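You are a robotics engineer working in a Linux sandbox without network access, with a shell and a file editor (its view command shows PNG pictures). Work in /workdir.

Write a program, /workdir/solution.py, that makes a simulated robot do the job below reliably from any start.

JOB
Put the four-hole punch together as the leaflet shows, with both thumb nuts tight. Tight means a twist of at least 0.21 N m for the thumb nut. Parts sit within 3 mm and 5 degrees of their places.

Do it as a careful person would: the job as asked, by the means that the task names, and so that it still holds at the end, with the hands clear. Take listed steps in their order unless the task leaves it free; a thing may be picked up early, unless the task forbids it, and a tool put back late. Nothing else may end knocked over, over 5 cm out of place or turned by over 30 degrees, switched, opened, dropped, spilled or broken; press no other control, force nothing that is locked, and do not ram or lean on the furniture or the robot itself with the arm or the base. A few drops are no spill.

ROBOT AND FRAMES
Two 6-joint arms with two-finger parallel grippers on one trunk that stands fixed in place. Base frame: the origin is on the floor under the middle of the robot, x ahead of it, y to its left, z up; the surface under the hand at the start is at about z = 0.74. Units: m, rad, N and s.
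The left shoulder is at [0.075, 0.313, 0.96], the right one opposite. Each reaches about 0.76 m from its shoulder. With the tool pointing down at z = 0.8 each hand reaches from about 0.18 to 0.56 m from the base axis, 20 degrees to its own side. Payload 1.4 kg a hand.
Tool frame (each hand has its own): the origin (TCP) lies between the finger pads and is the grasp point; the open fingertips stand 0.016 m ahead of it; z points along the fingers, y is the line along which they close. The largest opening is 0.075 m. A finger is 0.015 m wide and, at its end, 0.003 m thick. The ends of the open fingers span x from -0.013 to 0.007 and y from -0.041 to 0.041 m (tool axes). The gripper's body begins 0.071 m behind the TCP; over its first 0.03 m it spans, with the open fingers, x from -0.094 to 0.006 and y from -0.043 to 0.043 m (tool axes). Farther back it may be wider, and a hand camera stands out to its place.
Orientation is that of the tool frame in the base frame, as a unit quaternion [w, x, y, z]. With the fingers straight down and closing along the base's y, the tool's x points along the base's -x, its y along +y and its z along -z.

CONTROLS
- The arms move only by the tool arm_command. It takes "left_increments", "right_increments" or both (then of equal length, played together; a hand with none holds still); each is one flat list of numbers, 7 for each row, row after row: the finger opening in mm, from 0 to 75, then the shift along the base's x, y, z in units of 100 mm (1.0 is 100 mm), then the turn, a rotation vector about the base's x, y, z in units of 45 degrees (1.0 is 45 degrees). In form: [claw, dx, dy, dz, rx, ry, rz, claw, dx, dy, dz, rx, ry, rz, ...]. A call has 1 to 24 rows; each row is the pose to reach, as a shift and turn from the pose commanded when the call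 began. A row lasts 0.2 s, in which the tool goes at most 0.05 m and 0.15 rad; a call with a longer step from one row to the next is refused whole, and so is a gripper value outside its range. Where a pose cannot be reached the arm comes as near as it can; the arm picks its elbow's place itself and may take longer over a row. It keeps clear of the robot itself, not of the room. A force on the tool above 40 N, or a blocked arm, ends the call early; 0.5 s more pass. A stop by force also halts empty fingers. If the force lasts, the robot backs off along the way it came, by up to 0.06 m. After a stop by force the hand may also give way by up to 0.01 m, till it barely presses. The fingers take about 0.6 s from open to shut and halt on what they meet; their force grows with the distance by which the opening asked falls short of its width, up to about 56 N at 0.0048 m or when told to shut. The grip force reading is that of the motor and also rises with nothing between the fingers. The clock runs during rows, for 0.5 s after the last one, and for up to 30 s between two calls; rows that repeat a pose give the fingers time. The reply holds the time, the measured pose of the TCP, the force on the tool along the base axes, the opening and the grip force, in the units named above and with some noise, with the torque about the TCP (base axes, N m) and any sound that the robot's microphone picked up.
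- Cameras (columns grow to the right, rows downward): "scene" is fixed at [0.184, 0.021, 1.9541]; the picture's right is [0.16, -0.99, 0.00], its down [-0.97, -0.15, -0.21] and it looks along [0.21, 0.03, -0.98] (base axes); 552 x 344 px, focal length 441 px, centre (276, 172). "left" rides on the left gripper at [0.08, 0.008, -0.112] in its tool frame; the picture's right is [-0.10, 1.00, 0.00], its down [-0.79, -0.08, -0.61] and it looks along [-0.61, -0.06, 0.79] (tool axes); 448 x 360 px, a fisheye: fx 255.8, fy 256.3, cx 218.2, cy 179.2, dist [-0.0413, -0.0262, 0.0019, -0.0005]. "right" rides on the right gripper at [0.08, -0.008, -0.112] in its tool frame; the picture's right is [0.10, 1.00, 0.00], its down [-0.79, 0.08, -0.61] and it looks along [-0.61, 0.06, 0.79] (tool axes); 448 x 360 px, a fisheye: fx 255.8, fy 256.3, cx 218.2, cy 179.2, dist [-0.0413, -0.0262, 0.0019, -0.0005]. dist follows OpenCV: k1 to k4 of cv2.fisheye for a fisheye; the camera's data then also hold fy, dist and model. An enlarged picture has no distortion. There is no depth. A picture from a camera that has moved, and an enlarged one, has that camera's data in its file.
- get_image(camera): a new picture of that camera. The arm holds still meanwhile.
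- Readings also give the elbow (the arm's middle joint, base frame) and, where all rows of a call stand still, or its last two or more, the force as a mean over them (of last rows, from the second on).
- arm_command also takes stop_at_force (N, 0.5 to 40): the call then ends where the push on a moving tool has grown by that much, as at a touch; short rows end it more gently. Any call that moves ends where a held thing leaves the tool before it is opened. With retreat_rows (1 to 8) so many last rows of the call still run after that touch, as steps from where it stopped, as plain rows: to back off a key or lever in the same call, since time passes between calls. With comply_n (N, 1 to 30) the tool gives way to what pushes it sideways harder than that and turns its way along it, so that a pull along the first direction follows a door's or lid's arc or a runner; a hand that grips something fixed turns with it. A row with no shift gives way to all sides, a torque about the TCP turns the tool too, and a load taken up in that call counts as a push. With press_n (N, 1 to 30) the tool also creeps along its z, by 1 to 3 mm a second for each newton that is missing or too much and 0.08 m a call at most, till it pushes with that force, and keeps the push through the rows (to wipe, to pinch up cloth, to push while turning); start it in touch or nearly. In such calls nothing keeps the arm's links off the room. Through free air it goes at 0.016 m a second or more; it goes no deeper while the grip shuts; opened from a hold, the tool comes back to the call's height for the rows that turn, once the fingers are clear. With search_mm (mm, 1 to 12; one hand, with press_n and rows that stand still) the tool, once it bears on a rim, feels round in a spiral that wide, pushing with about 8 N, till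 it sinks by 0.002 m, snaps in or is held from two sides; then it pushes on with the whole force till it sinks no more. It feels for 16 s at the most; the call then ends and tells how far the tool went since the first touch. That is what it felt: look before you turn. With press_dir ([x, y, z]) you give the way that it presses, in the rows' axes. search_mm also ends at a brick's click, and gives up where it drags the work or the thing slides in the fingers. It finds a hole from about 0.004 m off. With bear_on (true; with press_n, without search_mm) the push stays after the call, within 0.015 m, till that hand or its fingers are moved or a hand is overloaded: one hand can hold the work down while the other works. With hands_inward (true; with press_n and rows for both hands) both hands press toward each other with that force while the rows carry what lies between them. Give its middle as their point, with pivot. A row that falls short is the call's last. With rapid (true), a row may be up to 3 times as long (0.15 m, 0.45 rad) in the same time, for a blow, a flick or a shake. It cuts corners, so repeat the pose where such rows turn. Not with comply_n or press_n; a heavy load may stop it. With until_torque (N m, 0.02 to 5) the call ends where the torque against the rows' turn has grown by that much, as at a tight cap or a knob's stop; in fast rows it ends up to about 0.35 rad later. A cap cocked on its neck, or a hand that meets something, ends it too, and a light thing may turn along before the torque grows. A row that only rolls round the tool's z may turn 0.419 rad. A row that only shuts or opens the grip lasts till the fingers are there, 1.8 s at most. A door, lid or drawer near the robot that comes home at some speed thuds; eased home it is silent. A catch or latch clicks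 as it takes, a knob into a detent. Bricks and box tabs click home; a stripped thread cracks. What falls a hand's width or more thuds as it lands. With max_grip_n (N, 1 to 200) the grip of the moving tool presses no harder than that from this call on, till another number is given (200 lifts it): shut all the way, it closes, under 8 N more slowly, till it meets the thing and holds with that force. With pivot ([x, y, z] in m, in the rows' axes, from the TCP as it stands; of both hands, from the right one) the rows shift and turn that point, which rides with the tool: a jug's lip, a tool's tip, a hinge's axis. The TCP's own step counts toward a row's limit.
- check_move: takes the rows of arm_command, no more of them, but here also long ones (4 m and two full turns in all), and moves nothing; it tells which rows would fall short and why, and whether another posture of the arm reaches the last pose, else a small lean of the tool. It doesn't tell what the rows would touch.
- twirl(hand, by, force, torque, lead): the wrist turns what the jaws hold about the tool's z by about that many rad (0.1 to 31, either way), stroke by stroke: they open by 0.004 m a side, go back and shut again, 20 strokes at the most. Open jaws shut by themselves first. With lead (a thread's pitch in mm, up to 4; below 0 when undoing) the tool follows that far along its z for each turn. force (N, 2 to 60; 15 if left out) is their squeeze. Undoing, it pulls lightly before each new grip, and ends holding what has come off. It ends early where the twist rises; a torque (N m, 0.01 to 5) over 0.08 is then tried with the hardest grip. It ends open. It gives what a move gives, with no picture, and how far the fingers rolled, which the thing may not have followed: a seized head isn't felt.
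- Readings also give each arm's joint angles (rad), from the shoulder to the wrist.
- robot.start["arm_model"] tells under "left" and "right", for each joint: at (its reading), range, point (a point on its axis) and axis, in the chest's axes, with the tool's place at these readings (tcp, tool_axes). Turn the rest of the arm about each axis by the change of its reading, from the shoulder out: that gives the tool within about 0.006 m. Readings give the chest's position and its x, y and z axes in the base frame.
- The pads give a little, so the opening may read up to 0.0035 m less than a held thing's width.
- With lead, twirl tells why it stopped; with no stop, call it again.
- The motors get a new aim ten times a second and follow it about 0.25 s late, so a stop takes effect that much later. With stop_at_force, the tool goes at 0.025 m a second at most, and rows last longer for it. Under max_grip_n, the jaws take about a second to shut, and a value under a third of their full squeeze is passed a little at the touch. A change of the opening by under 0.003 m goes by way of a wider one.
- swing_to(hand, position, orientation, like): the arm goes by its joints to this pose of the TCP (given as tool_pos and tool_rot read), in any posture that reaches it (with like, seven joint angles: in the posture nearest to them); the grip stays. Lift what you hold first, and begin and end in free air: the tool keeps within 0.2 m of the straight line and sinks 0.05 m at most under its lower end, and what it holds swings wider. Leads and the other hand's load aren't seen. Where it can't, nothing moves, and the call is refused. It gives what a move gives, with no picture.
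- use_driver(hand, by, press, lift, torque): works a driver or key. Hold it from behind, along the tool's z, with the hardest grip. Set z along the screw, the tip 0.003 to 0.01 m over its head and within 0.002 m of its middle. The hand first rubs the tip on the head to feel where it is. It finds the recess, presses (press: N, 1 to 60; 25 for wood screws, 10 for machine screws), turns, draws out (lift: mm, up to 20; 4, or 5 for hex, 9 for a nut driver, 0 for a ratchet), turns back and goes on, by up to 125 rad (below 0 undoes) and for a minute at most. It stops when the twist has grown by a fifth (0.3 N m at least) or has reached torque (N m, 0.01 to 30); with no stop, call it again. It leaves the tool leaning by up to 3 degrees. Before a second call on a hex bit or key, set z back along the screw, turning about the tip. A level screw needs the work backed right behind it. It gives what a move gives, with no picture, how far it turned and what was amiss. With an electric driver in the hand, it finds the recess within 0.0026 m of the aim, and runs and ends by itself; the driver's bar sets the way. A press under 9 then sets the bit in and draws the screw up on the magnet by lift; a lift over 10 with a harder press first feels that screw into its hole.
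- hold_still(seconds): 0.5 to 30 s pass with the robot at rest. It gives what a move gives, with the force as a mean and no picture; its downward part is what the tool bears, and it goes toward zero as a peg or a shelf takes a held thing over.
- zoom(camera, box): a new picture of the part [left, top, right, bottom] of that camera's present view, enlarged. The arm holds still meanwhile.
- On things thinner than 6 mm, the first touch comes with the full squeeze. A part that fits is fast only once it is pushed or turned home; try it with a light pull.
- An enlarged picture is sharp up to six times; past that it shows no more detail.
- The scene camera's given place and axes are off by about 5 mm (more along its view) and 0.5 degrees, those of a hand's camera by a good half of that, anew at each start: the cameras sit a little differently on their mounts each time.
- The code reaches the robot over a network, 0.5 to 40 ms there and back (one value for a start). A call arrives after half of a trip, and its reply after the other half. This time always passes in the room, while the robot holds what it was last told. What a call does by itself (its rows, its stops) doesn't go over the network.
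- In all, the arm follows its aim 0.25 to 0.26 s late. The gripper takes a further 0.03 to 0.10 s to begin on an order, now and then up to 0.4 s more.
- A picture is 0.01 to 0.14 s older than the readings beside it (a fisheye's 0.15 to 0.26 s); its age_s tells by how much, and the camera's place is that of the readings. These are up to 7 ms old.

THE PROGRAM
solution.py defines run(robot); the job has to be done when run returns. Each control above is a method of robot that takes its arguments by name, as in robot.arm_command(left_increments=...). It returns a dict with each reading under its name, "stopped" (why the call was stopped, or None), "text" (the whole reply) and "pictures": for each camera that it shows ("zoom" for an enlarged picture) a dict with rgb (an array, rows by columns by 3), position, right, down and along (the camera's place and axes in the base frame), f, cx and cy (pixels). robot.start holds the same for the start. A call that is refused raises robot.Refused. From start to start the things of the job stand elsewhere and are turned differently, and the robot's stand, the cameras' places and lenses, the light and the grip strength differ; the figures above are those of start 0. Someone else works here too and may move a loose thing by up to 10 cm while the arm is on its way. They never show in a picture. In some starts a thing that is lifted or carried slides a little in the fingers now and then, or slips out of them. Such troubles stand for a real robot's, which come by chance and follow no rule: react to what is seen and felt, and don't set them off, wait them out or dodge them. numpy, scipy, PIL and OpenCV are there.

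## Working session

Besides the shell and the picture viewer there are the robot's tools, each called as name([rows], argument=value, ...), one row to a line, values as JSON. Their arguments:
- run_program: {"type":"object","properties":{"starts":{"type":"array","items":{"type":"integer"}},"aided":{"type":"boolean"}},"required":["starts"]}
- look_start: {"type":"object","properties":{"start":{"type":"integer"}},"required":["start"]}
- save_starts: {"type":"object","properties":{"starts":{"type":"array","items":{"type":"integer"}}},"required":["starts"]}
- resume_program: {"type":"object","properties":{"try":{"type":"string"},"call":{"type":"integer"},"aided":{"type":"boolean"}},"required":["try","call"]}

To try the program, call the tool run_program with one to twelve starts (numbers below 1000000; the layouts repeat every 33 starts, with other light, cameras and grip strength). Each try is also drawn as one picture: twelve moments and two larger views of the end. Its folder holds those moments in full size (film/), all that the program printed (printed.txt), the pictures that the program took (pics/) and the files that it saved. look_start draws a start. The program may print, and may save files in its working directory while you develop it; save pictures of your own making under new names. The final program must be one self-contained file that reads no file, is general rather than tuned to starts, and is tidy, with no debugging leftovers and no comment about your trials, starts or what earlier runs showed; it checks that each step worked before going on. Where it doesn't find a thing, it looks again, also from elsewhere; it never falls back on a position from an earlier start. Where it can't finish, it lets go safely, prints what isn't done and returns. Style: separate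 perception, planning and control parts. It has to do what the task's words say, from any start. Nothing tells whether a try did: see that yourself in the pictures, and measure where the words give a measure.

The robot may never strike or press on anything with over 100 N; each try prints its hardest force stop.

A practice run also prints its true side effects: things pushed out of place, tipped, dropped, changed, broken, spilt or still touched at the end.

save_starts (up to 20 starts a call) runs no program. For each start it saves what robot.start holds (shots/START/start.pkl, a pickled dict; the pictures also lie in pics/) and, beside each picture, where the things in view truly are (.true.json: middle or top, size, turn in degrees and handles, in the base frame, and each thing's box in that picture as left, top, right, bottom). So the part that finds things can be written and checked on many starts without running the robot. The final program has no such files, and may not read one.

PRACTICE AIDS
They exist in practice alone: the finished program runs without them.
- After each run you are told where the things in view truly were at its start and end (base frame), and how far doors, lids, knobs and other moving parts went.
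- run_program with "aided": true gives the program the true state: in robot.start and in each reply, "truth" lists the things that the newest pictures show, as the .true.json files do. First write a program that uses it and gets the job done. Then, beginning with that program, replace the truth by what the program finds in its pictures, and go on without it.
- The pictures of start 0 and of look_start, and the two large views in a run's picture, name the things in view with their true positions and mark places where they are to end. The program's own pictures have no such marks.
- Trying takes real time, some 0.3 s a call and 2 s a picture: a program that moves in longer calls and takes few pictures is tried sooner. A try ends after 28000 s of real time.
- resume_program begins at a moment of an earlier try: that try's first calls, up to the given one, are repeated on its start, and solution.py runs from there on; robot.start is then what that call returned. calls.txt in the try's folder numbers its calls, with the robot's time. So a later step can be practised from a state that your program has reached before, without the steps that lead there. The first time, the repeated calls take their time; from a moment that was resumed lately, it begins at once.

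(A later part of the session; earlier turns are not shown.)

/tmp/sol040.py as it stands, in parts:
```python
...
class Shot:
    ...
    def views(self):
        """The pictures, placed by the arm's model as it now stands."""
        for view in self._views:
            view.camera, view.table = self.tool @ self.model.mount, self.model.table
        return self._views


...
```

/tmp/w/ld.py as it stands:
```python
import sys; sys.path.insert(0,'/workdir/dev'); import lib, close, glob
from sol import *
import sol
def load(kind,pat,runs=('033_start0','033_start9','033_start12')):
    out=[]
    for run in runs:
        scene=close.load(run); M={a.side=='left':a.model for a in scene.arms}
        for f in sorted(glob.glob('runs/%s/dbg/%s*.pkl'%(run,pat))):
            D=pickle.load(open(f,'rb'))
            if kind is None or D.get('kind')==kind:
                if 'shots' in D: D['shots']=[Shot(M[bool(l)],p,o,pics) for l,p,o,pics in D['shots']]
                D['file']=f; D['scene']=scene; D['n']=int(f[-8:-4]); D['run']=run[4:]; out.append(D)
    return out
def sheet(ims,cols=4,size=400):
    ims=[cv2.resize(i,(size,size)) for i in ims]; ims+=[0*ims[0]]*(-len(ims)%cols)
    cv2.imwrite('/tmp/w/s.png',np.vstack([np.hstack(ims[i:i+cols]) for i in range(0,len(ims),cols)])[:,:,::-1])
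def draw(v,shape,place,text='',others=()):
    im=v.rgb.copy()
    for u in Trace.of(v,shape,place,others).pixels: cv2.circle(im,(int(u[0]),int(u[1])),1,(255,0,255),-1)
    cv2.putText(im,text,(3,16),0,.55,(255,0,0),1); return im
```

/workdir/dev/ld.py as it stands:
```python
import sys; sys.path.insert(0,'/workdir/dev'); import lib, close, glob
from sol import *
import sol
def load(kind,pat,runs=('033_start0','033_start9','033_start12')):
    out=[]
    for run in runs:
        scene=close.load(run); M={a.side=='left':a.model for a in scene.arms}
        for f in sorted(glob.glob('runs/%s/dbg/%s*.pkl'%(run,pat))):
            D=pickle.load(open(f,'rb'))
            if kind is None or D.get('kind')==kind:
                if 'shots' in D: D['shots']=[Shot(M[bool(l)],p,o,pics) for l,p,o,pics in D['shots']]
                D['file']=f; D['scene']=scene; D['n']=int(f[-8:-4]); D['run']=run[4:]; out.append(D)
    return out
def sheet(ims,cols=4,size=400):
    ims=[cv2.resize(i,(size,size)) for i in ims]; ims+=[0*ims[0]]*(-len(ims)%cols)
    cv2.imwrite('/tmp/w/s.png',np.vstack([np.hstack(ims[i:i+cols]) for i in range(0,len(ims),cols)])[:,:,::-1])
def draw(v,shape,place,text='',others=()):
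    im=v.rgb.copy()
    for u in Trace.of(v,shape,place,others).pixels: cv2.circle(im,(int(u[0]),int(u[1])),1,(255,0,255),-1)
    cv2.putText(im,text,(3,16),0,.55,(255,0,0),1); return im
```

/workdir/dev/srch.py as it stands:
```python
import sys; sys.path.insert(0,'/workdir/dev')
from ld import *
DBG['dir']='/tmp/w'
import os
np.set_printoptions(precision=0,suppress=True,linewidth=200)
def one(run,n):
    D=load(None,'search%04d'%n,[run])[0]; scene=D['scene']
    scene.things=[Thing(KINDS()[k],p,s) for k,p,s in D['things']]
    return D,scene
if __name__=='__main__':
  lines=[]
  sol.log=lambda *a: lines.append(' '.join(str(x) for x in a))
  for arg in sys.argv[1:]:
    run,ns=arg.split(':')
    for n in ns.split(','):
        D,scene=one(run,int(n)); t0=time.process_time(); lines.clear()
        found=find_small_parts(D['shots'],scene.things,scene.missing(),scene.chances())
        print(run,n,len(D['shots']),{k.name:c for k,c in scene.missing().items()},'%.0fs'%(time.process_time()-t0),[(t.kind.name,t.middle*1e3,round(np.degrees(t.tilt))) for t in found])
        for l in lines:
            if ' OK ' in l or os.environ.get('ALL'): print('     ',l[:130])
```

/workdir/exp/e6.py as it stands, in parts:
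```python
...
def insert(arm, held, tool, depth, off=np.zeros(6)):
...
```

```bash
cd /workdir && cat src/g_arm.py
```

```text
from f_plan import *  #DBG


# =============================================================================
# Control: one arm
# =============================================================================

class Setback(Exception):
    """Something went wrong that another try may put right."""


class Stopped(Setback):
    """The robot ended a move early."""


def picture_pose(picture):
    """The pose of a picture's camera as the robot gives it."""
    left, _, right = np.linalg.svd(np.array([picture["right"], picture["down"], picture["along"]], float).T)
    return pose(left @ right, picture["position"])


class Arm:
    """Moves one arm by true poses, and takes pictures with its camera."""

    ROW_SHIFT, ROW_TURN, ROWS = 45 * MM, 0.13, 24
    DITHER = np.array([0.6, 0.7, -0.8, 1.0, 0.8, 0.8])
    FULL_GRIP = 200
    SLACK = np.array([0.0055, 0.0065, 0.0065, 0.008, 0.008, 0.006])
    STIFFNESS = np.array([80.0, 80.0, 80.0, 10.0, 10.0, 10.0])

    def __init__(self, robot, side):
        self.robot, self.side = robot, side
        self.reply = robot.start
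        self.lens = robot.start["pictures"][side]
        self.kinematics = Kinematics(robot.start["arm_model"][side], robot.start["chest position"])
        self.given_mount = inverse(self.read) @ picture_pose(self.lens)
        self.model = ArmModel(self.kinematics, self.given_mount)
        self.outward = np.sign(self.kinematics.shoulder[1])
        self.rest = pose(tool_rotation(1.45 * self.outward, 0), [0.1, 0.6 * self.outward, 1.0])
        self.aim, self.goal, self.grip = self.read, self.tool, OPEN
        self.burden, self.trim, self.adrift, self.jolts = 0.0, np.zeros(6), False, 0

    def reading(self, name):
        return self.reply[f"{self.side}_{name}"]

    @property
    def read(self):
        rotation = Rotation.from_quat(self.reading("tool_rot"), scalar_first=True)
        return pose(rotation.as_matrix(), self.reading("tool_pos"))

    @property
    def tool(self):
        return self.model.true(self.read)

    @property
    def opening(self):
        return self.reading("gripper_width")

    # -- moving ---------------------------------------------------------------

    def aims(self, tools, push=np.zeros(3), extra=0.0):
        """What to command so that the soft joints stand at true tool poses and exert a push.

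        The extra is added to the joints' angles.
        """
        postures = self.model.posture(tools)
        torques = self.kinematics.jacobian(postures)[..., 3:] @ (push + self.burden * UP)[..., None]
        postures = postures + torques[..., 0] / self.STIFFNESS + self.trim + extra
        return self.kinematics.forward(self.kinematics.allowed(postures))

    def call(self, control, **arguments):
        try:
            self.reply = control(**arguments)
        except self.robot.Refused as refusal:
            raise Setback(f"the {self.side} arm's move was refused: {refusal}") from refusal
        if self.reply["stopped"] or "out of reach" in self.reply["text"]:
            self.aim, self.goal, self.adrift = self.read, self.tool, True
            self.jolts += "force" in (self.reply["stopped"] or "")
            raise Stopped(f"the {self.side} arm was stopped: {self.reply['stopped'] or 'a pose is out of reach'}")

    def play(self, aims, goal, grip=None, **options):
        """Run rows through aims that lead to a true pose."""
        self.grip = self.grip if grip is None else grip
        for first in range(0, len(aims), self.ROWS):
            chunk = np.asarray(aims[first:first + self.ROWS])
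            twists = twist_between(self.aim, chunk)
            rows = np.c_[np.full(len(chunk), self.grip / MM), twists[:, 3:] * 10, twists[:, :3] * 4 / np.pi]
            self.call(self.robot.arm_command, **{f"{self.side}_increments": rows.ravel().tolist()}, **options)
            self.aim = chunk[-1]
        self.goal = goal

    def swing(self, goal):
        """Go by the joints to a true pose; this also tells the robot afresh where the aim is."""
        aim = self.aims(goal)
        quaternion = Rotation.from_matrix(aim[:3, :3]).as_quat(scalar_first=True)
        self.call(self.robot.swing_to, hand=self.side, position=aim[:3, 3].tolist(), orientation=quaternion.tolist(),
                  like=self.kinematics.readings(self.kinematics.backward(aim)).tolist())
        self.aim, self.goal, self.adrift = aim, goal, False

    def paced(self, path, speeds):
        """Rows along a dense path of aims that start and end gently."""
        path = np.concatenate([self.aim[None], path])
        twists = twist_between(path[:-1], path[1:])
        cost = np.maximum(np.linalg.norm(twists[:, 3:], axis=1) / np.minimum(self.ROW_SHIFT, 0.2 * speeds),
                          np.linalg.norm(twists[:, :3], axis=1) / self.ROW_TURN)
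        way = np.r_[0, np.cumsum(cost + 1e-9)]
        pace = np.ones(int(np.ceil(way[-1])) + 1)
        pace[[0, -1]] = 0.5
        marks = np.cumsum(pace) / pace.sum() * way[-1]
        index = np.clip(np.searchsorted(way, marks) - 1, 0, len(twists) - 1)
        part = (marks - way[index]) / (way[index + 1] - way[index])
        return twisted(path[index], twists[index] * part[:, None])

    def follow(self, path, speed=0.15, grip=None, settle=False, press=0.0, **options):
        """Move along a dense path of true poses, pressing down with a force, and come to rest.

        To settle, every joint is rocked ever less about its aim, so that friction leaves it there.
        """
        outstretched = self.model.outstretched(path)
        rows = self.paced(self.aims(path, -press * UP), np.where(outstretched, min(speed, 0.09), speed))
        rocking = 0.015 * np.repeat((-1.0) ** np.arange(8) * np.linspace(1, 0.25, 8), 2) if settle else [0.0]
        rocking = np.r_[rocking, np.zeros(5 if outstretched[-10:].any() else 1)]
        rest = self.aims(path[-1], -press * UP, np.outer(rocking, self.DITHER))
        self.play(np.concatenate([rows, rest]), path[-1], grip, **options)

    def glide(self, goal, speed=0.08, **options):
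        """Move straight to a true pose."""
        self.follow(line(self.goal, goal), speed, **options)

    def rise(self, height, speed=0.08, **options):
        self.glide(above(self.goal, height), speed, **options)

    def trace(self, tools, pushes=np.zeros(3), **options):
        """Go through true poses, one in each row, aiming ahead by what the joints' friction keeps back."""
        postures = self.kinematics.allowed(self.model.posture(np.concatenate([self.goal[None], tools])))
        lead = self.SLACK * np.clip(np.gradient(postures, axis=0)[1:] / 5e-4, -1, 1)
        aims = self.aims(tools, pushes, lead)
        self.play(np.concatenate([aims, aims[-1:]]), tools[-1], **options)

    def land(self, goal, speed=0.04, press=0.0):
        """Move straight and closely to a true pose nearby, ending with a push."""
        twist = twist_between(self.goal, goal)
        rows = 2 + int(max(np.linalg.norm(twist[3:]) / (0.2 * speed), np.linalg.norm(twist[:3]) / 0.05))
        parts = np.arange(1, rows + 1)[:, None] / rows
        self.trace(twisted(self.goal, parts * twist), -press * parts ** 3 * UP)

    def travel(self, goal, relief, load=None, **options):
        """Go over everything on the table to a true pose; the load is a part at its pose in the tool frame."""
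        points = [Gripper.finger_skin(OPEN), Gripper.body_skin(self.model.mount)]
        if load:
            points.append(carry(load.place, load.shape.skin))
        path = route(self.model, relief, self.goal, goal, np.vstack(points))
        self.follow(path, 0.17 if load else 0.22, **options)
        lag = self.kinematics.backward(self.aim) - self.kinematics.backward(self.read)
        if self.adrift or np.abs(lag).max() > 0.12:
            log('DESYNC', twist_between(self.aim, self.read) * 1e3, self.kinematics.backward(self.aim), self.kinematics.backward(self.read))  #DBG
            self.swing(goal)

    def park(self, relief):
        if np.linalg.norm(self.goal[:3, 3] - self.rest[:3, 3]) > 0.08:
            self.travel(self.rest, relief)

    def pause(self, seconds=0.5):
        self.reply = self.robot.hold_still(seconds=seconds)

    def set_grip(self, grip, **options):
        self.play([self.aim], self.goal, grip, **options)

    def balance(self):
        """Make up for what a load still draws the settled joints off their aim."""
        miss = self.kinematics.allowed(self.model.posture(self.goal)) - self.kinematics.backward(self.read)
        log('balance', miss * 1e3, 'weight', self.burden + miss[1:4] * self.STIFFNESS[1:4] / self.kinematics.jacobian(self.model.posture(self.goal))[1:4, 5])  #DBG
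        if strain(self.model, self.goal) < 8:
            self.trim = self.trim + miss.clip(-0.05, 0.05)

    def feel(self, touch, pivot, radius, press, drag, swing=0.0, rows=47):
        """Rub a held part on its seat in a widening spiral, so that it drops in.

        The tool pose of the first touch is given; the part also swings about the upright through the pivot.
        The push leans ahead by the drag that the rubbing is expected to meet.
        """
        row = np.arange(rows)
        size = np.clip(np.minimum((row + 1) / (rows - 4), (rows - 2 - row) / 3), 0, 1)
        shifts = radius * size[:, None] * about(2, row * 2 * np.pi / 9)[..., 0]
        turns = shift(pivot) @ pose(about(2, swing * size * np.sin(row * 2 * np.pi / 5.6))) @ shift(-pivot)
        drags = drag * unit(np.gradient(shifts, axis=0)) * (size > 0)[:, None]
        self.trace(shift(shifts) @ turns @ touch, drags - press * UP)

    def wiggle(self, goal, size, press, rows=0):
        """Move slowly down to a true pose, to and fro in ever new directions, so that a sliding part doesn't catch."""
        twist = twist_between(self.goal, goal)
        rows = max(rows, 4 + int(np.linalg.norm(twist[3:]) / (1.3 * MM)))
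        row = np.arange(1, rows + 1)
        sizes = size * np.sin(row * 2 * np.pi / 5) * (row < rows - 1)
        shifts = sizes[:, None] * about(2, 0.15 * row - goal[2, 3] / (6 * MM))[..., 0]
        parts = np.minimum(row * 1.3 * MM / np.linalg.norm(twist[3:]), 1)
        self.trace(shift(shifts) @ twisted(self.goal, parts[:, None] * twist), -press * UP)

    def is_held_back(self):
        """Pull up lightly; if the hand doesn't come up, ease off again and return True."""
        before = self.tool
        self.land(raised(before, 9 * MM), 0.02)
        log('  pull %.1f' % ((self.tool - before)[2, 3] * 1e3))  #DBG
        if self.tool[2, 3] - before[2, 3] > 3.2 * MM:
            return False
        self.land(before)
        return True

    def release(self, opening):
        """Take all strain off the joints where they stand, and open the fingers."""
        self.burden, self.trim = 0.0, np.zeros(6)
        self.glide(self.tool, 0.05)
        self.set_grip(opening, max_grip_n=self.FULL_GRIP)

    # -- looking --------------------------------------------------------------

    def zoom(self, box):
        return self.robot.zoom(camera=self.side, box=[float(edge) for edge in box])["pictures"]["zoom"]

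    def shoot(self, boxes):
        pictures = [self.zoom(box) for box in boxes]
        read = picture_pose(pictures[-1]) @ inverse(self.given_mount)
        if np.abs(self.kinematics.backward(self.aim) - self.kinematics.backward(read) - self.trim).max() > 0.03: log('LAG', (self.kinematics.backward(self.aim) - self.kinematics.backward(read)) * 1e3, 'elbow %.2f' % self.kinematics.backward(self.aim)[2])  #DBG
        return Shot(self.model, self.kinematics.backward(read), self.opening, pictures)

    def box_around(self, point, width):
        """The square of the fisheye picture that takes in so wide a field around a point."""
        x, y, z = carry(inverse(self.tool @ self.model.mount), point)
        angle = min(np.arctan2(np.hypot(x, y), z), 1.2)
        bent = angle * np.polyval(np.r_[self.lens["dist"][::-1], 1], angle ** 2)
        middle = np.array([self.lens["cx"], self.lens["cy"]]) + self.lens["f"] * bent * unit(np.array([x, y]))
        size = np.array(np.shape(self.lens["rgb"])[1::-1])
        half = np.clip(self.lens["f"] * np.arctan2(width / 2, np.linalg.norm([x, y, z])), 38, 140)
        middle = np.clip(middle, half, size - half)
        return np.r_[middle - half, middle + half]

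    def look(self, point, width):
        return self.shoot([self.box_around(point, width)])

    def pose_at(self, bearing, radius, height, yaw, pitch):
        """A tool pose given from the shoulder, with angles counted toward the arm's own side."""
        x, y, _ = self.kinematics.shoulder + radius * about(2, self.outward * bearing)[:, 0]
        return pose(tool_rotation(self.outward * (bearing + yaw), pitch), [x, y, height])
```

```bash
cd /workdir && cat > /tmp/w/a.py <<'E'
import sys; sys.path.insert(0,'/workdir/dev')
from srch import *
ims=[]
for n in (86,87):
    D,scene=one('043_start41',n)
    print(len(D['shots']))
D,scene=one('043_start41',87)
ims=[v.rgb for s in D['shots'] for v in s.views()]
print(len(ims), ims[0].shape)
sheet(ims[:24],6,300); import shutil; shutil.copy('/tmp/w/s.png','/tmp/w/s2.png')
sheet(ims[24:],6,300)
E
OMP_NUM_THREADS=1 python3 /tmp/w/a.py
```

```text
12
24
48 (448, 448, 3)
```

View /tmp/w/s2.png

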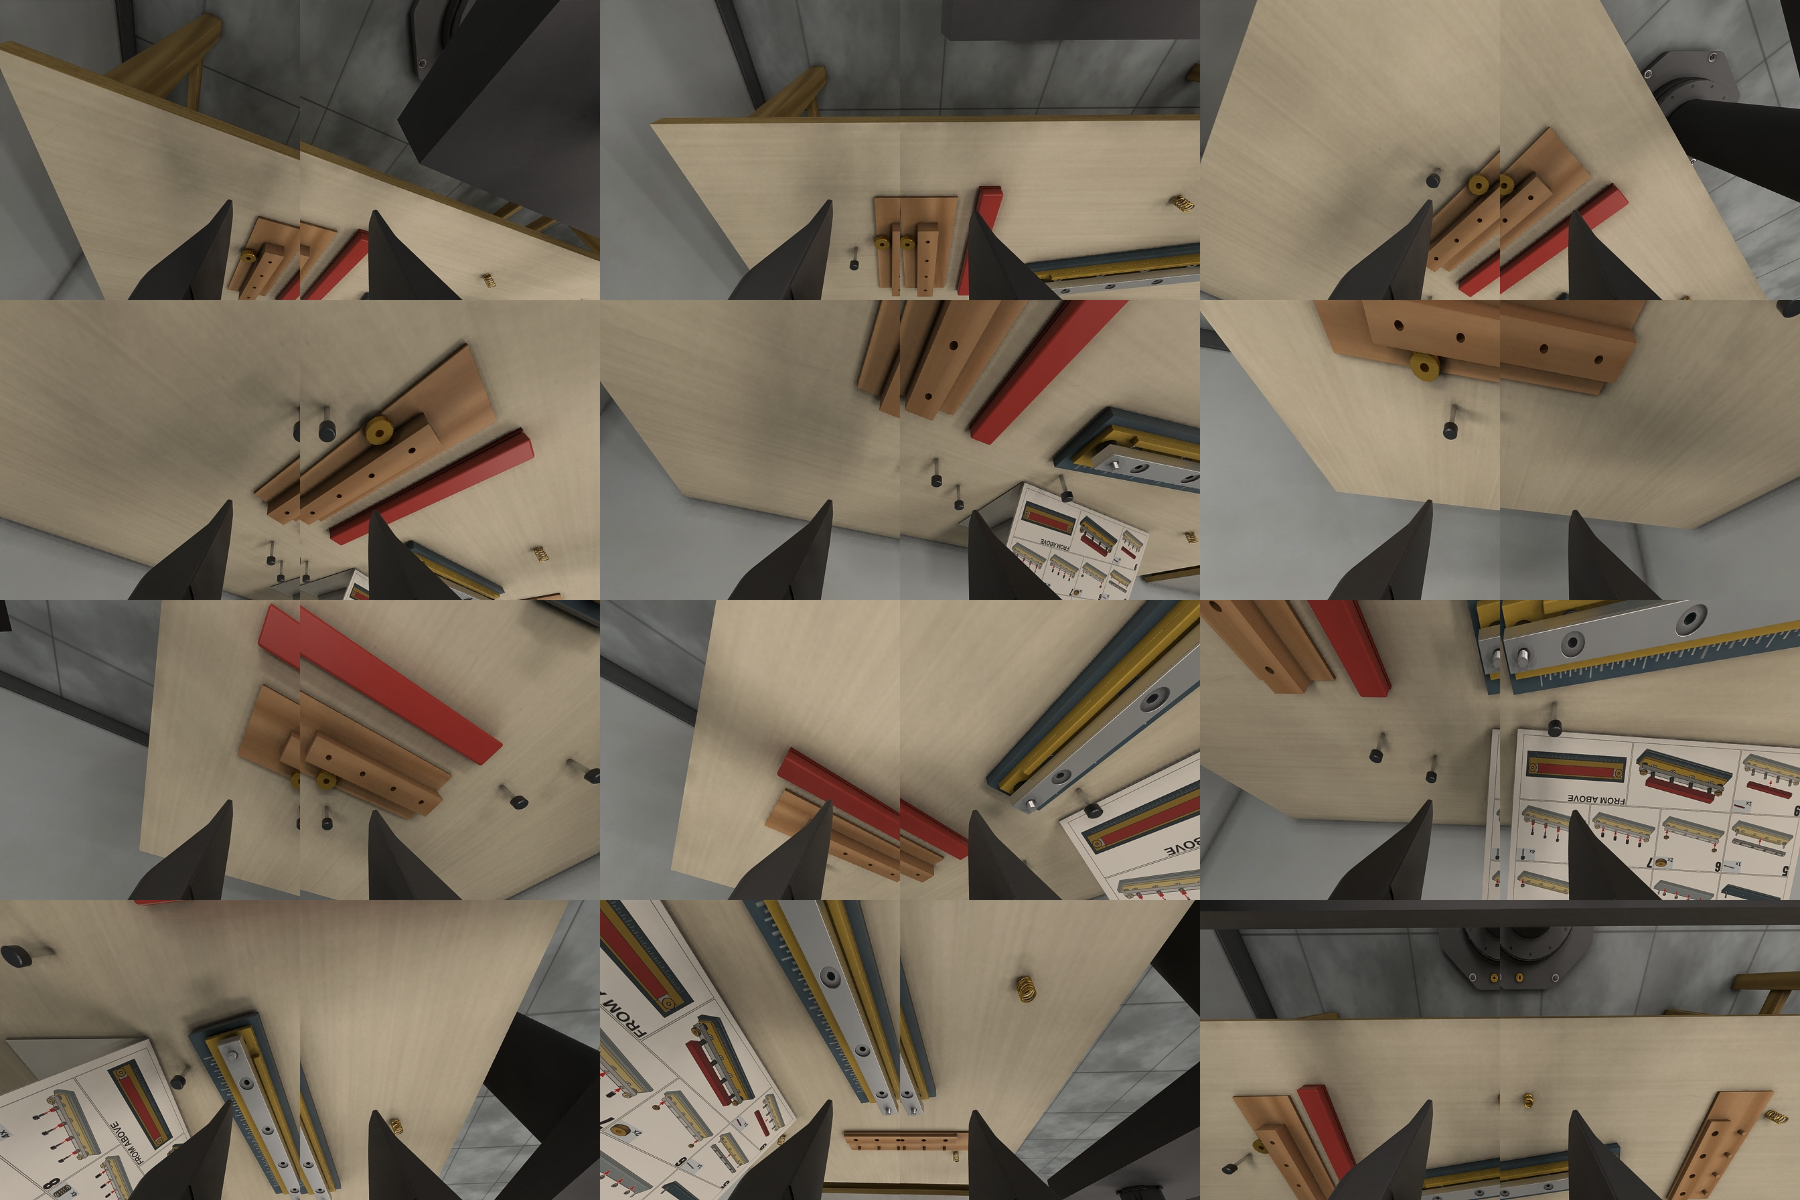

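View /tmp/w/s.png

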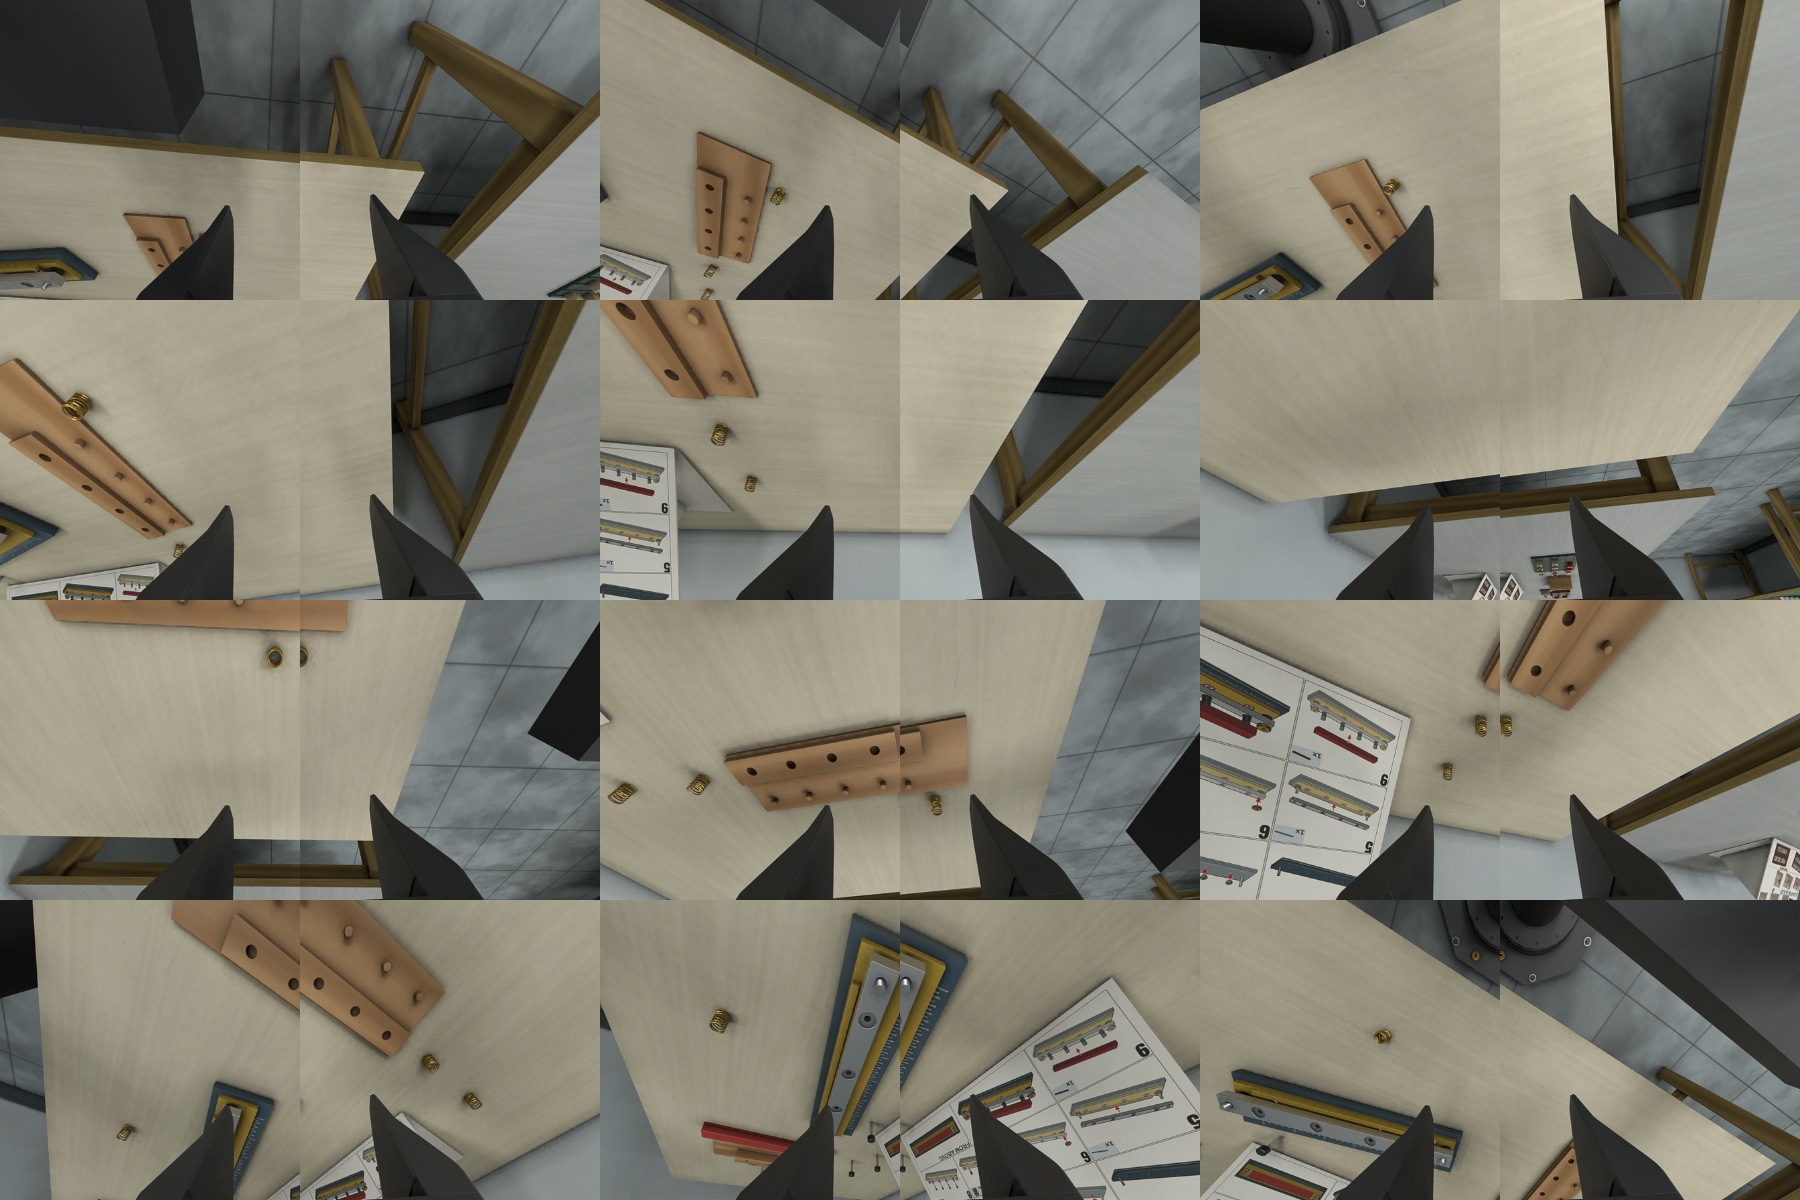

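```bash
cd /workdir && grep -H "PUNCH MOVED" runs/043_start*/log.txt runs/042_start*/log.txt | cut -c1-150; awk '$1>=600 && $1<=615' runs/043_start41/log.txt | cut -c1-170; awk '$1>=805 && $1<=850' runs/043_start41/log.txt | cut -c1-170 | head -24;  grep "thing base\|thing punch" runs/043_start41/log.txt
```

```text
runs/043_start33/log.txt:  336   27  248 PUNCH MOVED [-11.6 -12.9   1.1  12.5  -3.2  -9.8]
runs/043_start33/log.txt:  465   32  315 PUNCH MOVED [  2.    1.3   3.2 -12.7   5.1   1.2]
runs/043_start34/log.txt:  582   34  404 PUNCH MOVED [ -0.6   5.4  -1.5  18.5  12.1 -11.6]
runs/043_start41/log.txt:  614   30  422 PUNCH MOVED [16.9  2.8 12.3 12.8 25.2 -5.7]
runs/043_start41/log.txt: 1127   51  774 PUNCH MOVED [  6.5  -4.6  -9.5  -9.2 -21.1  -0.5]
runs/043_start55/log.txt:  381   23  268 PUNCH MOVED [ 14.2  -8.2   5.8  16.9 -12.7 -17. ]
runs/043_start55/log.txt:  441   25  296 PUNCH MOVED [-10.6   6.2  -4.9 -17.2  10.5   1.5]
  601   29  414  held [ 1.9  0.  11. ] [ 1.9  2.2 -8.2  0.   0.3  0.1] 0.86 no truth
  601   29  414   gap [5.6 4.2] [ 3.8  4.4 -1.2 -1.7  0.8  4.9] [0.7, 0.6, -3.9]
  604   29  416  held [ 1.9  0.  11. ] [ 2.5  1.9 -8.2  0.2  0.3 -0.1] 0.88 no truth
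  604   29  416   gap [0.2 0.9] [-1.3 -2.3 -1.1 -0.7  0.4  0.5] [-1.4, -0.5, -3.2]
  610   29  420  ref 0.98 1007 [-3.4  8.6  1.4 -0.5 -1.1  1.1]
  610   29  420  lengthwise 0.96 0.5
  614   29  422  ray 0.66 -> 0.71 [ 2.2 -1.1  2.6 13.8  7.  -4.5]
  614   29  422  ref 0.71 2214 [ 5.1 -6.9 10.2 14.4  3.6 -7.3]
  614   29  422  slid 0.48 -> 0.62 [-3.9 19.1  0.3]
  614   29  422  lengthwise 0.62 18.0
  614   30  422  seat wide 0.58 -> 0.53 [-65.3   0.1   0.9   1.2  -0.7  -1. ] [61.7  2.1 -0.3  1.2  3.2 11. ]
  614   30  422  done guide bar 78 2 0.58 [-65.3   0.1   0.9   1.2  -0.7  -1. ] True no truth
  614   30  422 PUNCH MOVED [16.9  2.8 12.3 12.8 25.2 -5.7]
  614   30  422 SEATED guide bar
  614   31  422 PICK thumb nut right [ 455.9 -392.6  752.7] tilt 3 cost 9.1 pitch 3 elbow 1.48 relay
  805   49  588 PICK thumb nut left [292.  -30.  746.5] tilt 0 cost 3.4 pitch 8 elbow 1.40 final
  813   49  593   close 2 t1 928 c0.92 e0.71 fit 0.79
  813   49  593  delta [ 9.3  7.8  0.  -6.7 -8.1  4.1] no truth
  820   49  596  closed 0.0259 59.0 miss [-2.5 -0.5 -0.6  0.8 -0.8  2.2]
  822   49  598  held [-0.1  0.  12.1] [  0.6 -28.4  -0.3  -2.6  -0.4   2.5] 0.89 no truth
  830   49  601  held [-2.5 -0.4 14.6] [-0.8 -2.1  0.3  0.1  0.1 -0.3] 0.95 no truth
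  830   49  602  slid 0.28 -> 0.40 [  2.9 -14.7   0. ]
  830   49  602  ref 0.40 830 [ -0.2   4.5 -27.4  -4.  -17.9  -6.6]
  832   49  604  slid 0.77 -> 0.95 [ 1.7 -8.8 -0. ]
  832   49  604  ref 0.95 1064 [ -0.4   9.3 -12.5 -10.7 -22.8  -0.3]
  835   49  606   gap [9.1 9.1] [-1.1  2.8  1.6  0.3  3.9  9.1] [3.1, -1.0, 3.3]
  837   49  607   sound [-0.9 -0.9] ray [ -0.7  54.9 -83.6] slide [ 0.  -0.2]
  842   49  609   nut landed open 25.9 grip 58.6 moment [0.02, -0.01, 0.01] tcp [ 0.2 -1.9 29.9] yaw -86.3
  842   49  609   gap [9.5 9.5] [ 0.3 -2.9 -0.3  1.9 -0.4  9.5] [-0.1, -0.4, 4.9]
   66   15  108 thing base [538.3 -41.4 773. ] yaw 101 tilt 0
```

```bash
cd /workdir && awk '$1>=60 && $1<=70' runs/043_start52/log.txt | cut -c1-170 | grep -v "blob.*--" | grep -i "thing\|die"; awk '$1>=325 && $1<=705' runs/043_start52/log.txt | cut -c1-170 | grep -v "blob.*--" | grep -v "  close"
```

```text
   66    8  108 spot die rack 0.83 [ 418. -380.] -9
   66    8  108 reading ['die rack', 'die rack', 'pin rack', 'pin rack'] [-226.3 -228.9  168.9   56.7]
   66    8  108 spot die rack 0.81 [490. 418.] 0
   66    8  108 reading ['die rack', 'die rack', 'pin rack', 'pin rack'] [ 334.4  -64.2 -119.4 -101.9]
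   66    9  108 blob 0.87 [598. 352.   6.] 4 OK collar t0 605 c0.76 e0.61 | pin t180 156 c0.55 e0.27 | die t0 46 c0.08 e0.40
   66   11  108 blob 0.84 [601. 151.   6.] 4 OK collar t0 663 c0.76 e0.69 | pin t180 175 c0.61 e0.29 | die t180 164 c0.06 e0.53
   66   12  108 blob 0.74 [328.  37.  17.] 4 OK die t0 362 c0.63 e0.56 | die t180 257 c0.42 e0.50
   66   12  108 blob 0.73 [ 616. -326.   43.] 4 OK pin t0 291 c0.42 e0.58 | die t0 -90 c0.01 e0.28 | die t180 -128 c-0.06 e0.22
   66   13  108 blob 0.70 [ 622. -254.   43.] 4 OK pin t0 258 c0.41 e0.52 | die t0 -128 c-0.10 e0.21 | die t180 -133 c-0.07 e0.20
   66   14  108 blob 0.68 [496. 430.  23.] 4 OK die t13 196 c0.45 e0.46 | die t0 194 c0.43 e0.45 | die t8 190 c0.45 e0.46
   66   14  108 blob 0.66 [559. -56.  43.] 4 OK pin t0 302 c0.39 e0.57 | die t180 -110 c-0.07 e0.23 | die t0 -112 c-0.10 e0.22
   66   16  108 blob 0.64 [547.  49.  43.] 4 OK pin t0 233 c0.27 e0.57 | die t180 -94 c-0.07 e0.24 | die t0 -102 c-0.10 e0.22
   66   17  108 blob 0.64 [730. 352.  12.] 4 OK die t0 226 c0.32 e0.54 | die t180 190 c0.21 e0.50
   66   24  108 thing robot [-16.5   0.  908. ] yaw 0 tilt 0
   66   24  108 thing base [471.9  46.9 773. ] yaw -92 tilt 0
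   66   24  108 thing paper bed [483.3 291.7 749.2] yaw -0 tilt 0
   66   24  108 thing handle bar [ 419.4 -257.1  750. ] yaw -3 tilt 0
   66   24  108 thing leaflet [815.9  51.5 868.9] yaw -6 tilt 29
   66   24  108 thing guide bar [ 494.7 -181.2  748. ] yaw 2 tilt 0
   66   24  108 thing pin rack [ 420.2 -379.8  753.5] yaw -10 tilt 0
   66   24  108 thing die rack [488.4 419.7 751. ] yaw -0 tilt 0
   66   24  108 thing die [330.2  36.8 753.2] yaw 0 tilt 0
   66   24  108 thing die [725.9 353.9 748. ] yaw -0 tilt 0
   66   24  108 thing die [499.5 428.3 752.8] yaw 1 tilt 13
   66   24  108 thing collar [600.5 149.2 746.4] yaw 0 tilt 0
   66   24  108 thing collar [599.8 352.  746.2] yaw 0 tilt 0
   66   24  108 thing thumb nut [ 347.6 -418.1  751.6] yaw -4 tilt 35
   66   24  108 thing thumb nut [ 780.6 -281.4  746.6] yaw 0 tilt 0
   66   24  108 thing spring [327.9 442.5 753.2] yaw 0 tilt 0
   66   24  108 thing spring [463.6 518.3 753.6] yaw -0 tilt 0
   66   24  108 thing spring [394.4 410.8 757.2] yaw -0 tilt 0
   66   24  108 thing spring [285.3 180.  753.1] yaw -0 tilt 0
   66   24  108 thing pin [ 614.8 -324.1  764. ] yaw -0 tilt 0
   66   24  108 thing pin [557.3 -54.  766.5] yaw -0 tilt 0
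   66   24  108 thing pin [ 622.5 -253.9  764.6] yaw 0 tilt 0
   66   24  108 thing pin [546.9  48.5 767.3] yaw -0 tilt 0
   66   25  108 PICK die left [330.2  36.8 753.2] tilt 0 cost 1.6 pitch 0 elbow 1.40 final
  325   32  232  ref 0.77 661 [ 6.4 -3.9 -2.7  3.3  0.6 -1.2]
  325   32  232  seat wide 0.61 -> 0.64 [-5.9 -2.8 -0.  -0.1  0.4  0.8] [-17.1 -17.1  -0.1   0.1   0.3   0.8]
  325   32  232  done die 31 2 0.61 [-5.9 -2.8 -0.  -0.1  0.4  0.8] True no truth
  325   32  232 SEATED die
  325   32  232 SETBACK no die is within reach
  404   52  331 blob 0.40 [442. 148.  23.] 4 OK die t85 140 c0.58 e0.32 | die t0 122 c0.56 e0.23 | die t88 112 c0.53 e0.29
  404   62  331 found die [442. 154. 769.] tilt 85 no truth
  404   63  331 PICK die right [442. 154. 769.] tilt 85 cost 9.7 pitch 40 elbow 1.10 relay
  431   67  339 blob 0.46 [442. 178.  31.] 2 OK die t91 150 c0.71 e0.31 | die t0 150 c0.57 e0.26 | die t86 149 c0.59 e0.29
  431   68  339 blob 0.45 [442. 148.  23.] 2 OK die t49 180 c0.61 e0.41 | die t113 176 c0.60 e0.32 | die t86 176 c0.62 e0.31
  431   70  339 blob 0.42 [439. 109.  43.] 2 OK die t53 152 c0.41 e0.43 | die t0 151 c0.39 e0.34 | die t111 148 c0.40 e0.36
  431   74  339  around [ -4.6 -14.2  -2. ] tilt 49 no truth
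  431   74  339 SETBACK the die lies differently
  450   74  344 PICK die left [437.4 139.8 767. ] tilt 49 cost 4.7 pitch 41 elbow 1.98 final
  462   78  352 blob 0.41 [439.  31.  23.] 2 OK die t53 146 c0.55 e0.34 | die t92 132 c0.45 e0.28 | die t0 128 c0.43 e0.25
  462   80  352 blob 0.32 [421.  73.  23.] 2 OK die t103 107 c0.22 e0.48 | die t53 68 c0.21 e0.39 | die t124 40 c0.23 e0.60
  462   83  352  around [  -6.  -106.2    0.4] tilt 53 no truth
  462   83  352 SETBACK the die lies differently
  476   83  356 PICK die right [431.4  33.6 767.3] tilt 53 cost 10.3 pitch 37 elbow 0.64 final
  496   91  365 blob 0.38 [436.  13.  31.] 2 OK die t50 169 c0.56 e0.31 | die t0 157 c0.52 e0.29 | die t17 145 c0.53 e0.30
  496   92  365 blob 0.36 [433. -50.  31.] 2 OK die t81 198 c0.46 e0.45 | die t115 198 c0.45 e0.41 | die t93 173 c0.45 e0.39
  496   93  365  around [  3.8 -83.2   1.3] tilt 81 no truth
  496   93  365 SETBACK the die lies differently
  516   93  370 PICK die left [435.2 -49.5 768.6] tilt 81 cost 10.3 pitch 33 elbow 1.23 final
  528   95  378 blob 0.59 [ 487. -119.   43.] 2 OK die t43 98 c0.41 e0.31 | die t23 92 c0.40 e0.25 | die t57 92 c0.42 e0.26
  528   96  378  around [ 59.1 -75.8   4.2] tilt 43 no truth
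  528   96  378 SETBACK the die lies differently
  540   98  382 PICK die right [ 494.3 -125.4  772.8] tilt 43 cost -21.5 pitch 5 elbow 1.01 rake
  552  101  390 SETBACK the die has gone from its place
  585  103  442 blob 0.43 [511. 226.  23.] 2 OK die t92 96 c0.31 e0.33 | die t80 92 c0.32 e0.27 | die t88 91 c0.30 e0.30
  585  109  442 blob 0.36 [445. 226.  23.] 2 OK die t50 126 c0.33 e0.62 | die t180 102 c0.37 e0.21 | die t112 99 c0.35 e0.20
  585  110  442 found die [442.4 224.5 751.7] tilt 50 no truth
  599  110  443 PICK die left [442.4 224.5 751.7] tilt 50 cost 8.8 pitch 46 elbow 1.87 final
  608  113  451 blob 0.45 [433. 160.  31.] 2 OK die t49 100 c0.51 e0.30 | die t95 89 c0.45 e0.22 | die t108 73 c0.44 e0.23
  608  116  451 blob 0.35 [421.  97.  23.] 2 OK die t53 115 c0.28 e0.41 | die t115 95 c0.27 e0.36 | die t125 86 c0.28 e0.65
  608  118  451  around [ -20.5 -132.9   -0.3] tilt 53 no truth
  608  118  451 SETBACK the die lies differently
  619  119  454 PICK die left [421.9  91.6 751.4] tilt 53 cost -8.5 pitch 0 elbow 1.17 rake
  628  120  462 blob 0.40 [439. 145.  31.] 2 OK die t115 183 c0.56 e0.46 | die t52 142 c0.55 e0.38 | die t150 125 c0.49 e0.37
  628  121  462 blob 0.32 [442.  94.  23.] 2 OK die t113 195 c0.36 e0.53 | die t84 126 c0.38 e0.42 | die t52 106 c0.37 e0.36
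  628  123  462  around [15.8  1.3 17.7] tilt 113 no truth
  628  123  462 SETBACK the die lies differently
  641  125  466 PICK die right [437.7  92.9 769.5] tilt 113 cost 17.2 pitch 45 elbow 1.16 relay
  656  131  475 SETBACK the die has gone from its place
  689  132  509 LAG [  4.6   7.9 -31.1  13.5  -7.9  -5.3] elbow 1.22
  700  134  529 blob 0.70 [439. 355.  17.] 4 OK die t0 240 c0.53 e0.40 | die t180 133 c0.47 e0.34 | die t10 72 c0.52 e0.38
  700  134  529 found die [441.1 354.7 748.8] tilt 0 no truth
  700  134  529 PICK die left [441.1 354.7 748.8] tilt 0 cost 4.7 pitch 30 elbow 1.79 final
```

```bash
cd /workdir && grep "blob.*\[ *4[34][0-9]\. *3[456][0-9]\." runs/043_start52/log.txt | cut -c1-200; sed -n 1,400p src/b_shapes.py | sed -n '150,320p'
```

```text
   66   16  108 blob 0.65 [442. 355.  17.] 4 -- die t0 126 c0.45 e0.27 | die t180 30 c0.32 e0.26 | die t18 -19 c0.49 e0.26
  355   34  281 blob 0.59 [442. 355.  17.] 4 -- die t0 12 c0.30 e0.20 | die t180 -88 c0.19 e0.17 | die t17 -140 c0.34 e0.20
  404   49  331 blob 0.55 [442. 355.  17.] 4 -- die t0 12 c0.30 e0.20 | die t180 -88 c0.19 e0.17 | die t17 -140 c0.34 e0.20
  431   65  339 blob 0.54 [439. 361.  23.] 2 -- die t0 -77 c0.04 e0.17 | die t180 -84 c-0.05 e0.16
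  431   65  339 blob 0.54 [442. 358.  23.] 2 -- die t180 -82 c-0.05 e0.16 | die t0 -94 c0.01 e0.17
  431   65  339 blob 0.54 [442. 361.  23.] 2 -- die t0 -71 c0.04 e0.18 | die t180 -81 c-0.05 e0.17
  431   73  339 blob 0.33 [442. 340.  31.] 2 -- die t180 -31 c-0.01 e0.21 | die t0 -37 c-0.01 e0.20
  700  134  529 blob 0.70 [439. 355.  17.] 4 OK die t0 240 c0.53 e0.40 | die t180 133 c0.47 e0.34 | die t10 72 c0.52 e0.38

@dataclass(frozen=True, eq=False)
class Kind:
    """A sort of thing: its shape, the materials it may show, and how it is held.

    The fingers close on the width, with their tips at the grip height above its lower face.
    """

    name: str
    shape: Shape
    materials: tuple
    count: int = 1
    width: float = 0.0
    grip: float = 0.0
    reversible: bool = False
    weight: float = 0.0

    @property
    def small(self):
        return not len(self.shape.boxes)


# The frame of a bar lies under the middle of its row of holes, with x along the row.
HOLES = (-120, -40, 40, 120)
STUDS = (-158, 158)
BASE = Kind("base", Shape([(-180, 180, -58, 32, 0, 18)], [(x, 0, 18, 66, 3.95) for x in STUDS],
                          [(x, 0, 18, 5.3) for x in HOLES]), (BLUE,), 1, 90 * MM)
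BED = Kind("paper bed", Shape([(-172, 172, -36, 22, 0, 10), (-140, 140, 14.3, 22, 10, 18.5)], (),
                              [(x, 0, 10, 9.85) for x in HOLES] + [(x, 0, 10, 4.8) for x in STUDS]),
           (YELLOW, WOOD), 1, 58 * MM, 2.5 * MM, weight=2.0)
GUIDE = Kind("guide bar", Shape([(-172, 172, -13, 13, 0, 16)], (),
                                [(x, 0, 16, 9) for x in HOLES] + [(x, 0, 13, 3.3) for x in HOLES]
                                + [(x, 0, 16, 4.8) for x in STUDS]),
             (STEEL, BLACK, BLUE), 1, 26 * MM, 3 * MM, True, weight=3.0)
HANDLE = Kind("handle bar", Shape([(-138, 138, -15.5, 15.5, 0, 20)]), (RED, WOOD), 1, 31 * MM, 3 * MM, True,
              weight=1.5)

# The frame of a small part lies in the middle of its lower face, with z along its axis.
DIE = Kind("die", Shape((), [(0, 0, 0, 7, 5), (0, 0, 7, 17, 9.1)], [(0, 0, 0, 3.15), (0, 0, 17, 3.15)],
                        bevels=[(0.8, 0), (0.6, 0.6)]), (STEEL, BLACK), 4, 18 * MM, 10 * MM)
COLLAR = Kind("collar", Shape((), [(0, 0, 0, 12, 11)], [(0, 0, 0, 5.1), (0, 0, 12, 5.1)], bevels=0.4),
              (BLACK, STEEL), 2, 22 * MM, 3 * MM, True)
NUT = Kind("thumb nut", Shape((), [(0, 0, 0, 4, 8), (0, 0, 4, 13, 14)], [(0, 0, 0, 4.2), (0, 0, 13, 4.2)],
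                              bevels=[(0, 0), (0, 0.6)]), (YELLOW, WOOD, BLACK), 2, 28 * MM, 4 * MM)
SPRING = Kind("spring", Shape((), [(0, 0, 0, 26, 7.4)], bevels=0.4), (YELLOW, WOOD, BLACK), 4, 15 * MM, 11 * MM, True)
PIN = Kind("pin", Shape((), [(0, 0, 0, 37, 3), (0, 0, 37, 49, 7.9)], bevels=[(0.9, 0), (0, 1.3)]),
           (BLACK, STEEL), 4, 16 * MM, 39 * MM)
BARS = (BASE, BED, GUIDE, HANDLE)
SMALL_PARTS = (DIE, COLLAR, NUT, SPRING, PIN)

# What else stands on the table.
SLOTS = (-50, 0, 50, 100)
PLATE = (-125, 125, -45, 45, 0, 5)
DIE_RACK = Kind("die rack", Shape([PLATE, (-75, 125, -41, -6.5, 5, 13)], [(x, 25, 5, 22, 3.5) for x in SLOTS],
                                  [(x, -24, 13, 5.3) for x in SLOTS]), (WOOD,))
PIN_RACK = Kind("pin rack", Shape([PLATE, (-75, 125, -17, 17, 5, 27)], (), [(x, 0, 27, 3.4) for x in SLOTS]),
                (WOOD,))
LEAFLET = Kind("leaflet", Shape([(0, 3, -210, 210, 0, 297)], lines=(
    [((0, -200, z), (0, 200, z)) for z in (94, 186)] + [((0, y, 94), (0, y, 280)) for y in (-100.5, 0, 100.5)]
    + [((0, -194, z), (0, -60, z)) for z in (28, 62)] + [((0, y, 28), (0, y, 62)) for y in (-194, -60)])),
    (BLUE, YELLOW, RED, WOOD, STEEL, BLACK))
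LEAFLET_LEAN = pose(about(1, 0.51))
TRUNK = Kind("robot", Shape([(-200, 167, -437, 437, 56, 122)], [(60, y, 122, 280, 55) for y in (-300, 300)]),
             (BLUE, STEEL, BLACK))


@dataclass(eq=False)
class Thing:
    """Something at a place; once it is seated it belongs to the punch."""

    kind: Kind
    place: np.ndarray
    seated: bool = False

    @property
    def shape(self):
        return self.kind.shape

    @property
    def middle(self):
        return carry(self.place, self.shape.middle)

    @property
    def bulk(self):
        """The middle of a bar, or of the thick piece of a small part."""
        return carry(self.place, self.shape.cylinders[-1, 2:4].mean() * UP) if self.kind.small else self.middle

    @property
    def bounds(self):
        return carry(self.place, self.shape.bounds)

    @property
    def corners(self):
        return carry(self.place, self.shape.corners)

    @property
    def pieces(self):
        return [carry(self.place, piece) for piece in self.shape.pieces]

    @property
    def tilt(self):
        return angle_between(self.place[:3, 2], UP)

    def hides(self, points, eye, margin=0.8 * MM):
        back = inverse(self.place)
        return self.shape.hides(carry(back, points), carry(back, eye), margin)

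    def contains(self, points, margin):
        return self.hides(points, points + 1e-6, margin)

    def fills(self, point):
        """Whether a point lies inside one of the thing's boxes."""
        local, boxes = carry(inverse(self.place), point), self.shape.boxes
        return ((boxes[..., 0] < local) & (local < boxes[..., 1])).all(1).any()

    def floors_under(self, point, sunk):
        """The heights of the flat tops that lie under or over a point, and of floors sunk into the holes there."""
        local, boxes, rims = carry(inverse(self.place), point), self.shape.boxes, self.shape.rims
        inside = ((boxes[:, :2, 0] < local[:2]) & (local[:2] < boxes[:, :2, 1])).all(1)
        tops = list(boxes[inside, 2, 1])
        if tops and sunk and (np.linalg.norm(rims[:, :2] - local[:2], axis=1) < 9 * MM).any():
            tops.append(max(tops) - sunk)
        return [carry(self.place, [*local[:2], top])[2] for top in tops]


def as_one(things):
    """Things that are all turned alike, as one thing in the frame of the first."""
    first = things[0]
    offsets = [carry(inverse(first.place), thing.place[:3, 3]) for thing in things]
    return Thing(replace(first.kind, shape=Shape.joined([thing.shape for thing in things], offsets)), first.place)


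class Gripper:
    """The hand's shape in the tool frame."""

    # Sections of a finger from its tip back: z, x of the far edge, x of the near edge, thickness.
    SECTIONS = np.array([(16, -7, 6, 2.8), (0, -19, 6.5, 5.5), (-10, -28, 7, 7.5), (-25, -45, 7, 14),
                         (-40, -70, 7, 21), (-50, -96, 7, 25), (-62, -96, 7, 26)]) * MM
    BODY = Shape([(-96, 7, -46, 46, -84, -60), (-92, -60, -16, 16, -115, -85), (-15, 85, -5, 5, -128, -117)],
                 [(-44, 0, -190, -85, 31)])
    CAMERA = Shape([(-14, 14, -24, 14, -24, 0)])
    EYE, TIP = np.array([(80, 0, -112), (0, 0, 16)]) * MM

    @classmethod
    def finger_pieces(cls, opening):
        pieces = []
        for side in (-1, 1):
            rings = [grid([far, near], side * (opening / 2 + np.array([0, thickness])), [z])
                     for z, far, near, thickness in cls.SECTIONS]
            pieces += [np.vstack(pair) for pair in zip(rings, rings[1:])]
        return pieces

    @classmethod
    def finger_skin(cls, opening):
        points = []
        for z in np.array([16, 13, 10, 6, 2, -3, -9, -16, -24, -32, -41, -50]) * MM:
            far, near, thickness = (np.interp(-z, -cls.SECTIONS[:, 0], cls.SECTIONS[:, i]) for i in (1, 2, 3))
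            across = np.linspace(far, near, 4 + int((near - far) / (16 * MM)))
            points.append(grid(across, np.outer([-1, 1], [opening / 2, opening / 2 + thickness]).ravel(), [z]))
        return np.vstack(points)

    @classmethod
    def body_skin(cls, mount):
        return np.vstack([cls.BODY.skin, carry(mount, cls.CAMERA.skin)])

    @staticmethod
    def finger_outline(opening):
        """The edges of both fingers that stand out in the hand's camera."""
        corners = np.array([(-45, 0, -35), (-6.5, 0, 16), (5.5, 0, 16), (5.5, 2.5, 16), (6, 7, -10), (6.5, 15, -29)])
        chains = [(corners + [0, opening / MM / 2, 0]) * [1, side, 1] for side in (-1, 1)]
        return Shape(lines=[line for chain in chains for line in zip(chain, chain[1:])])
```

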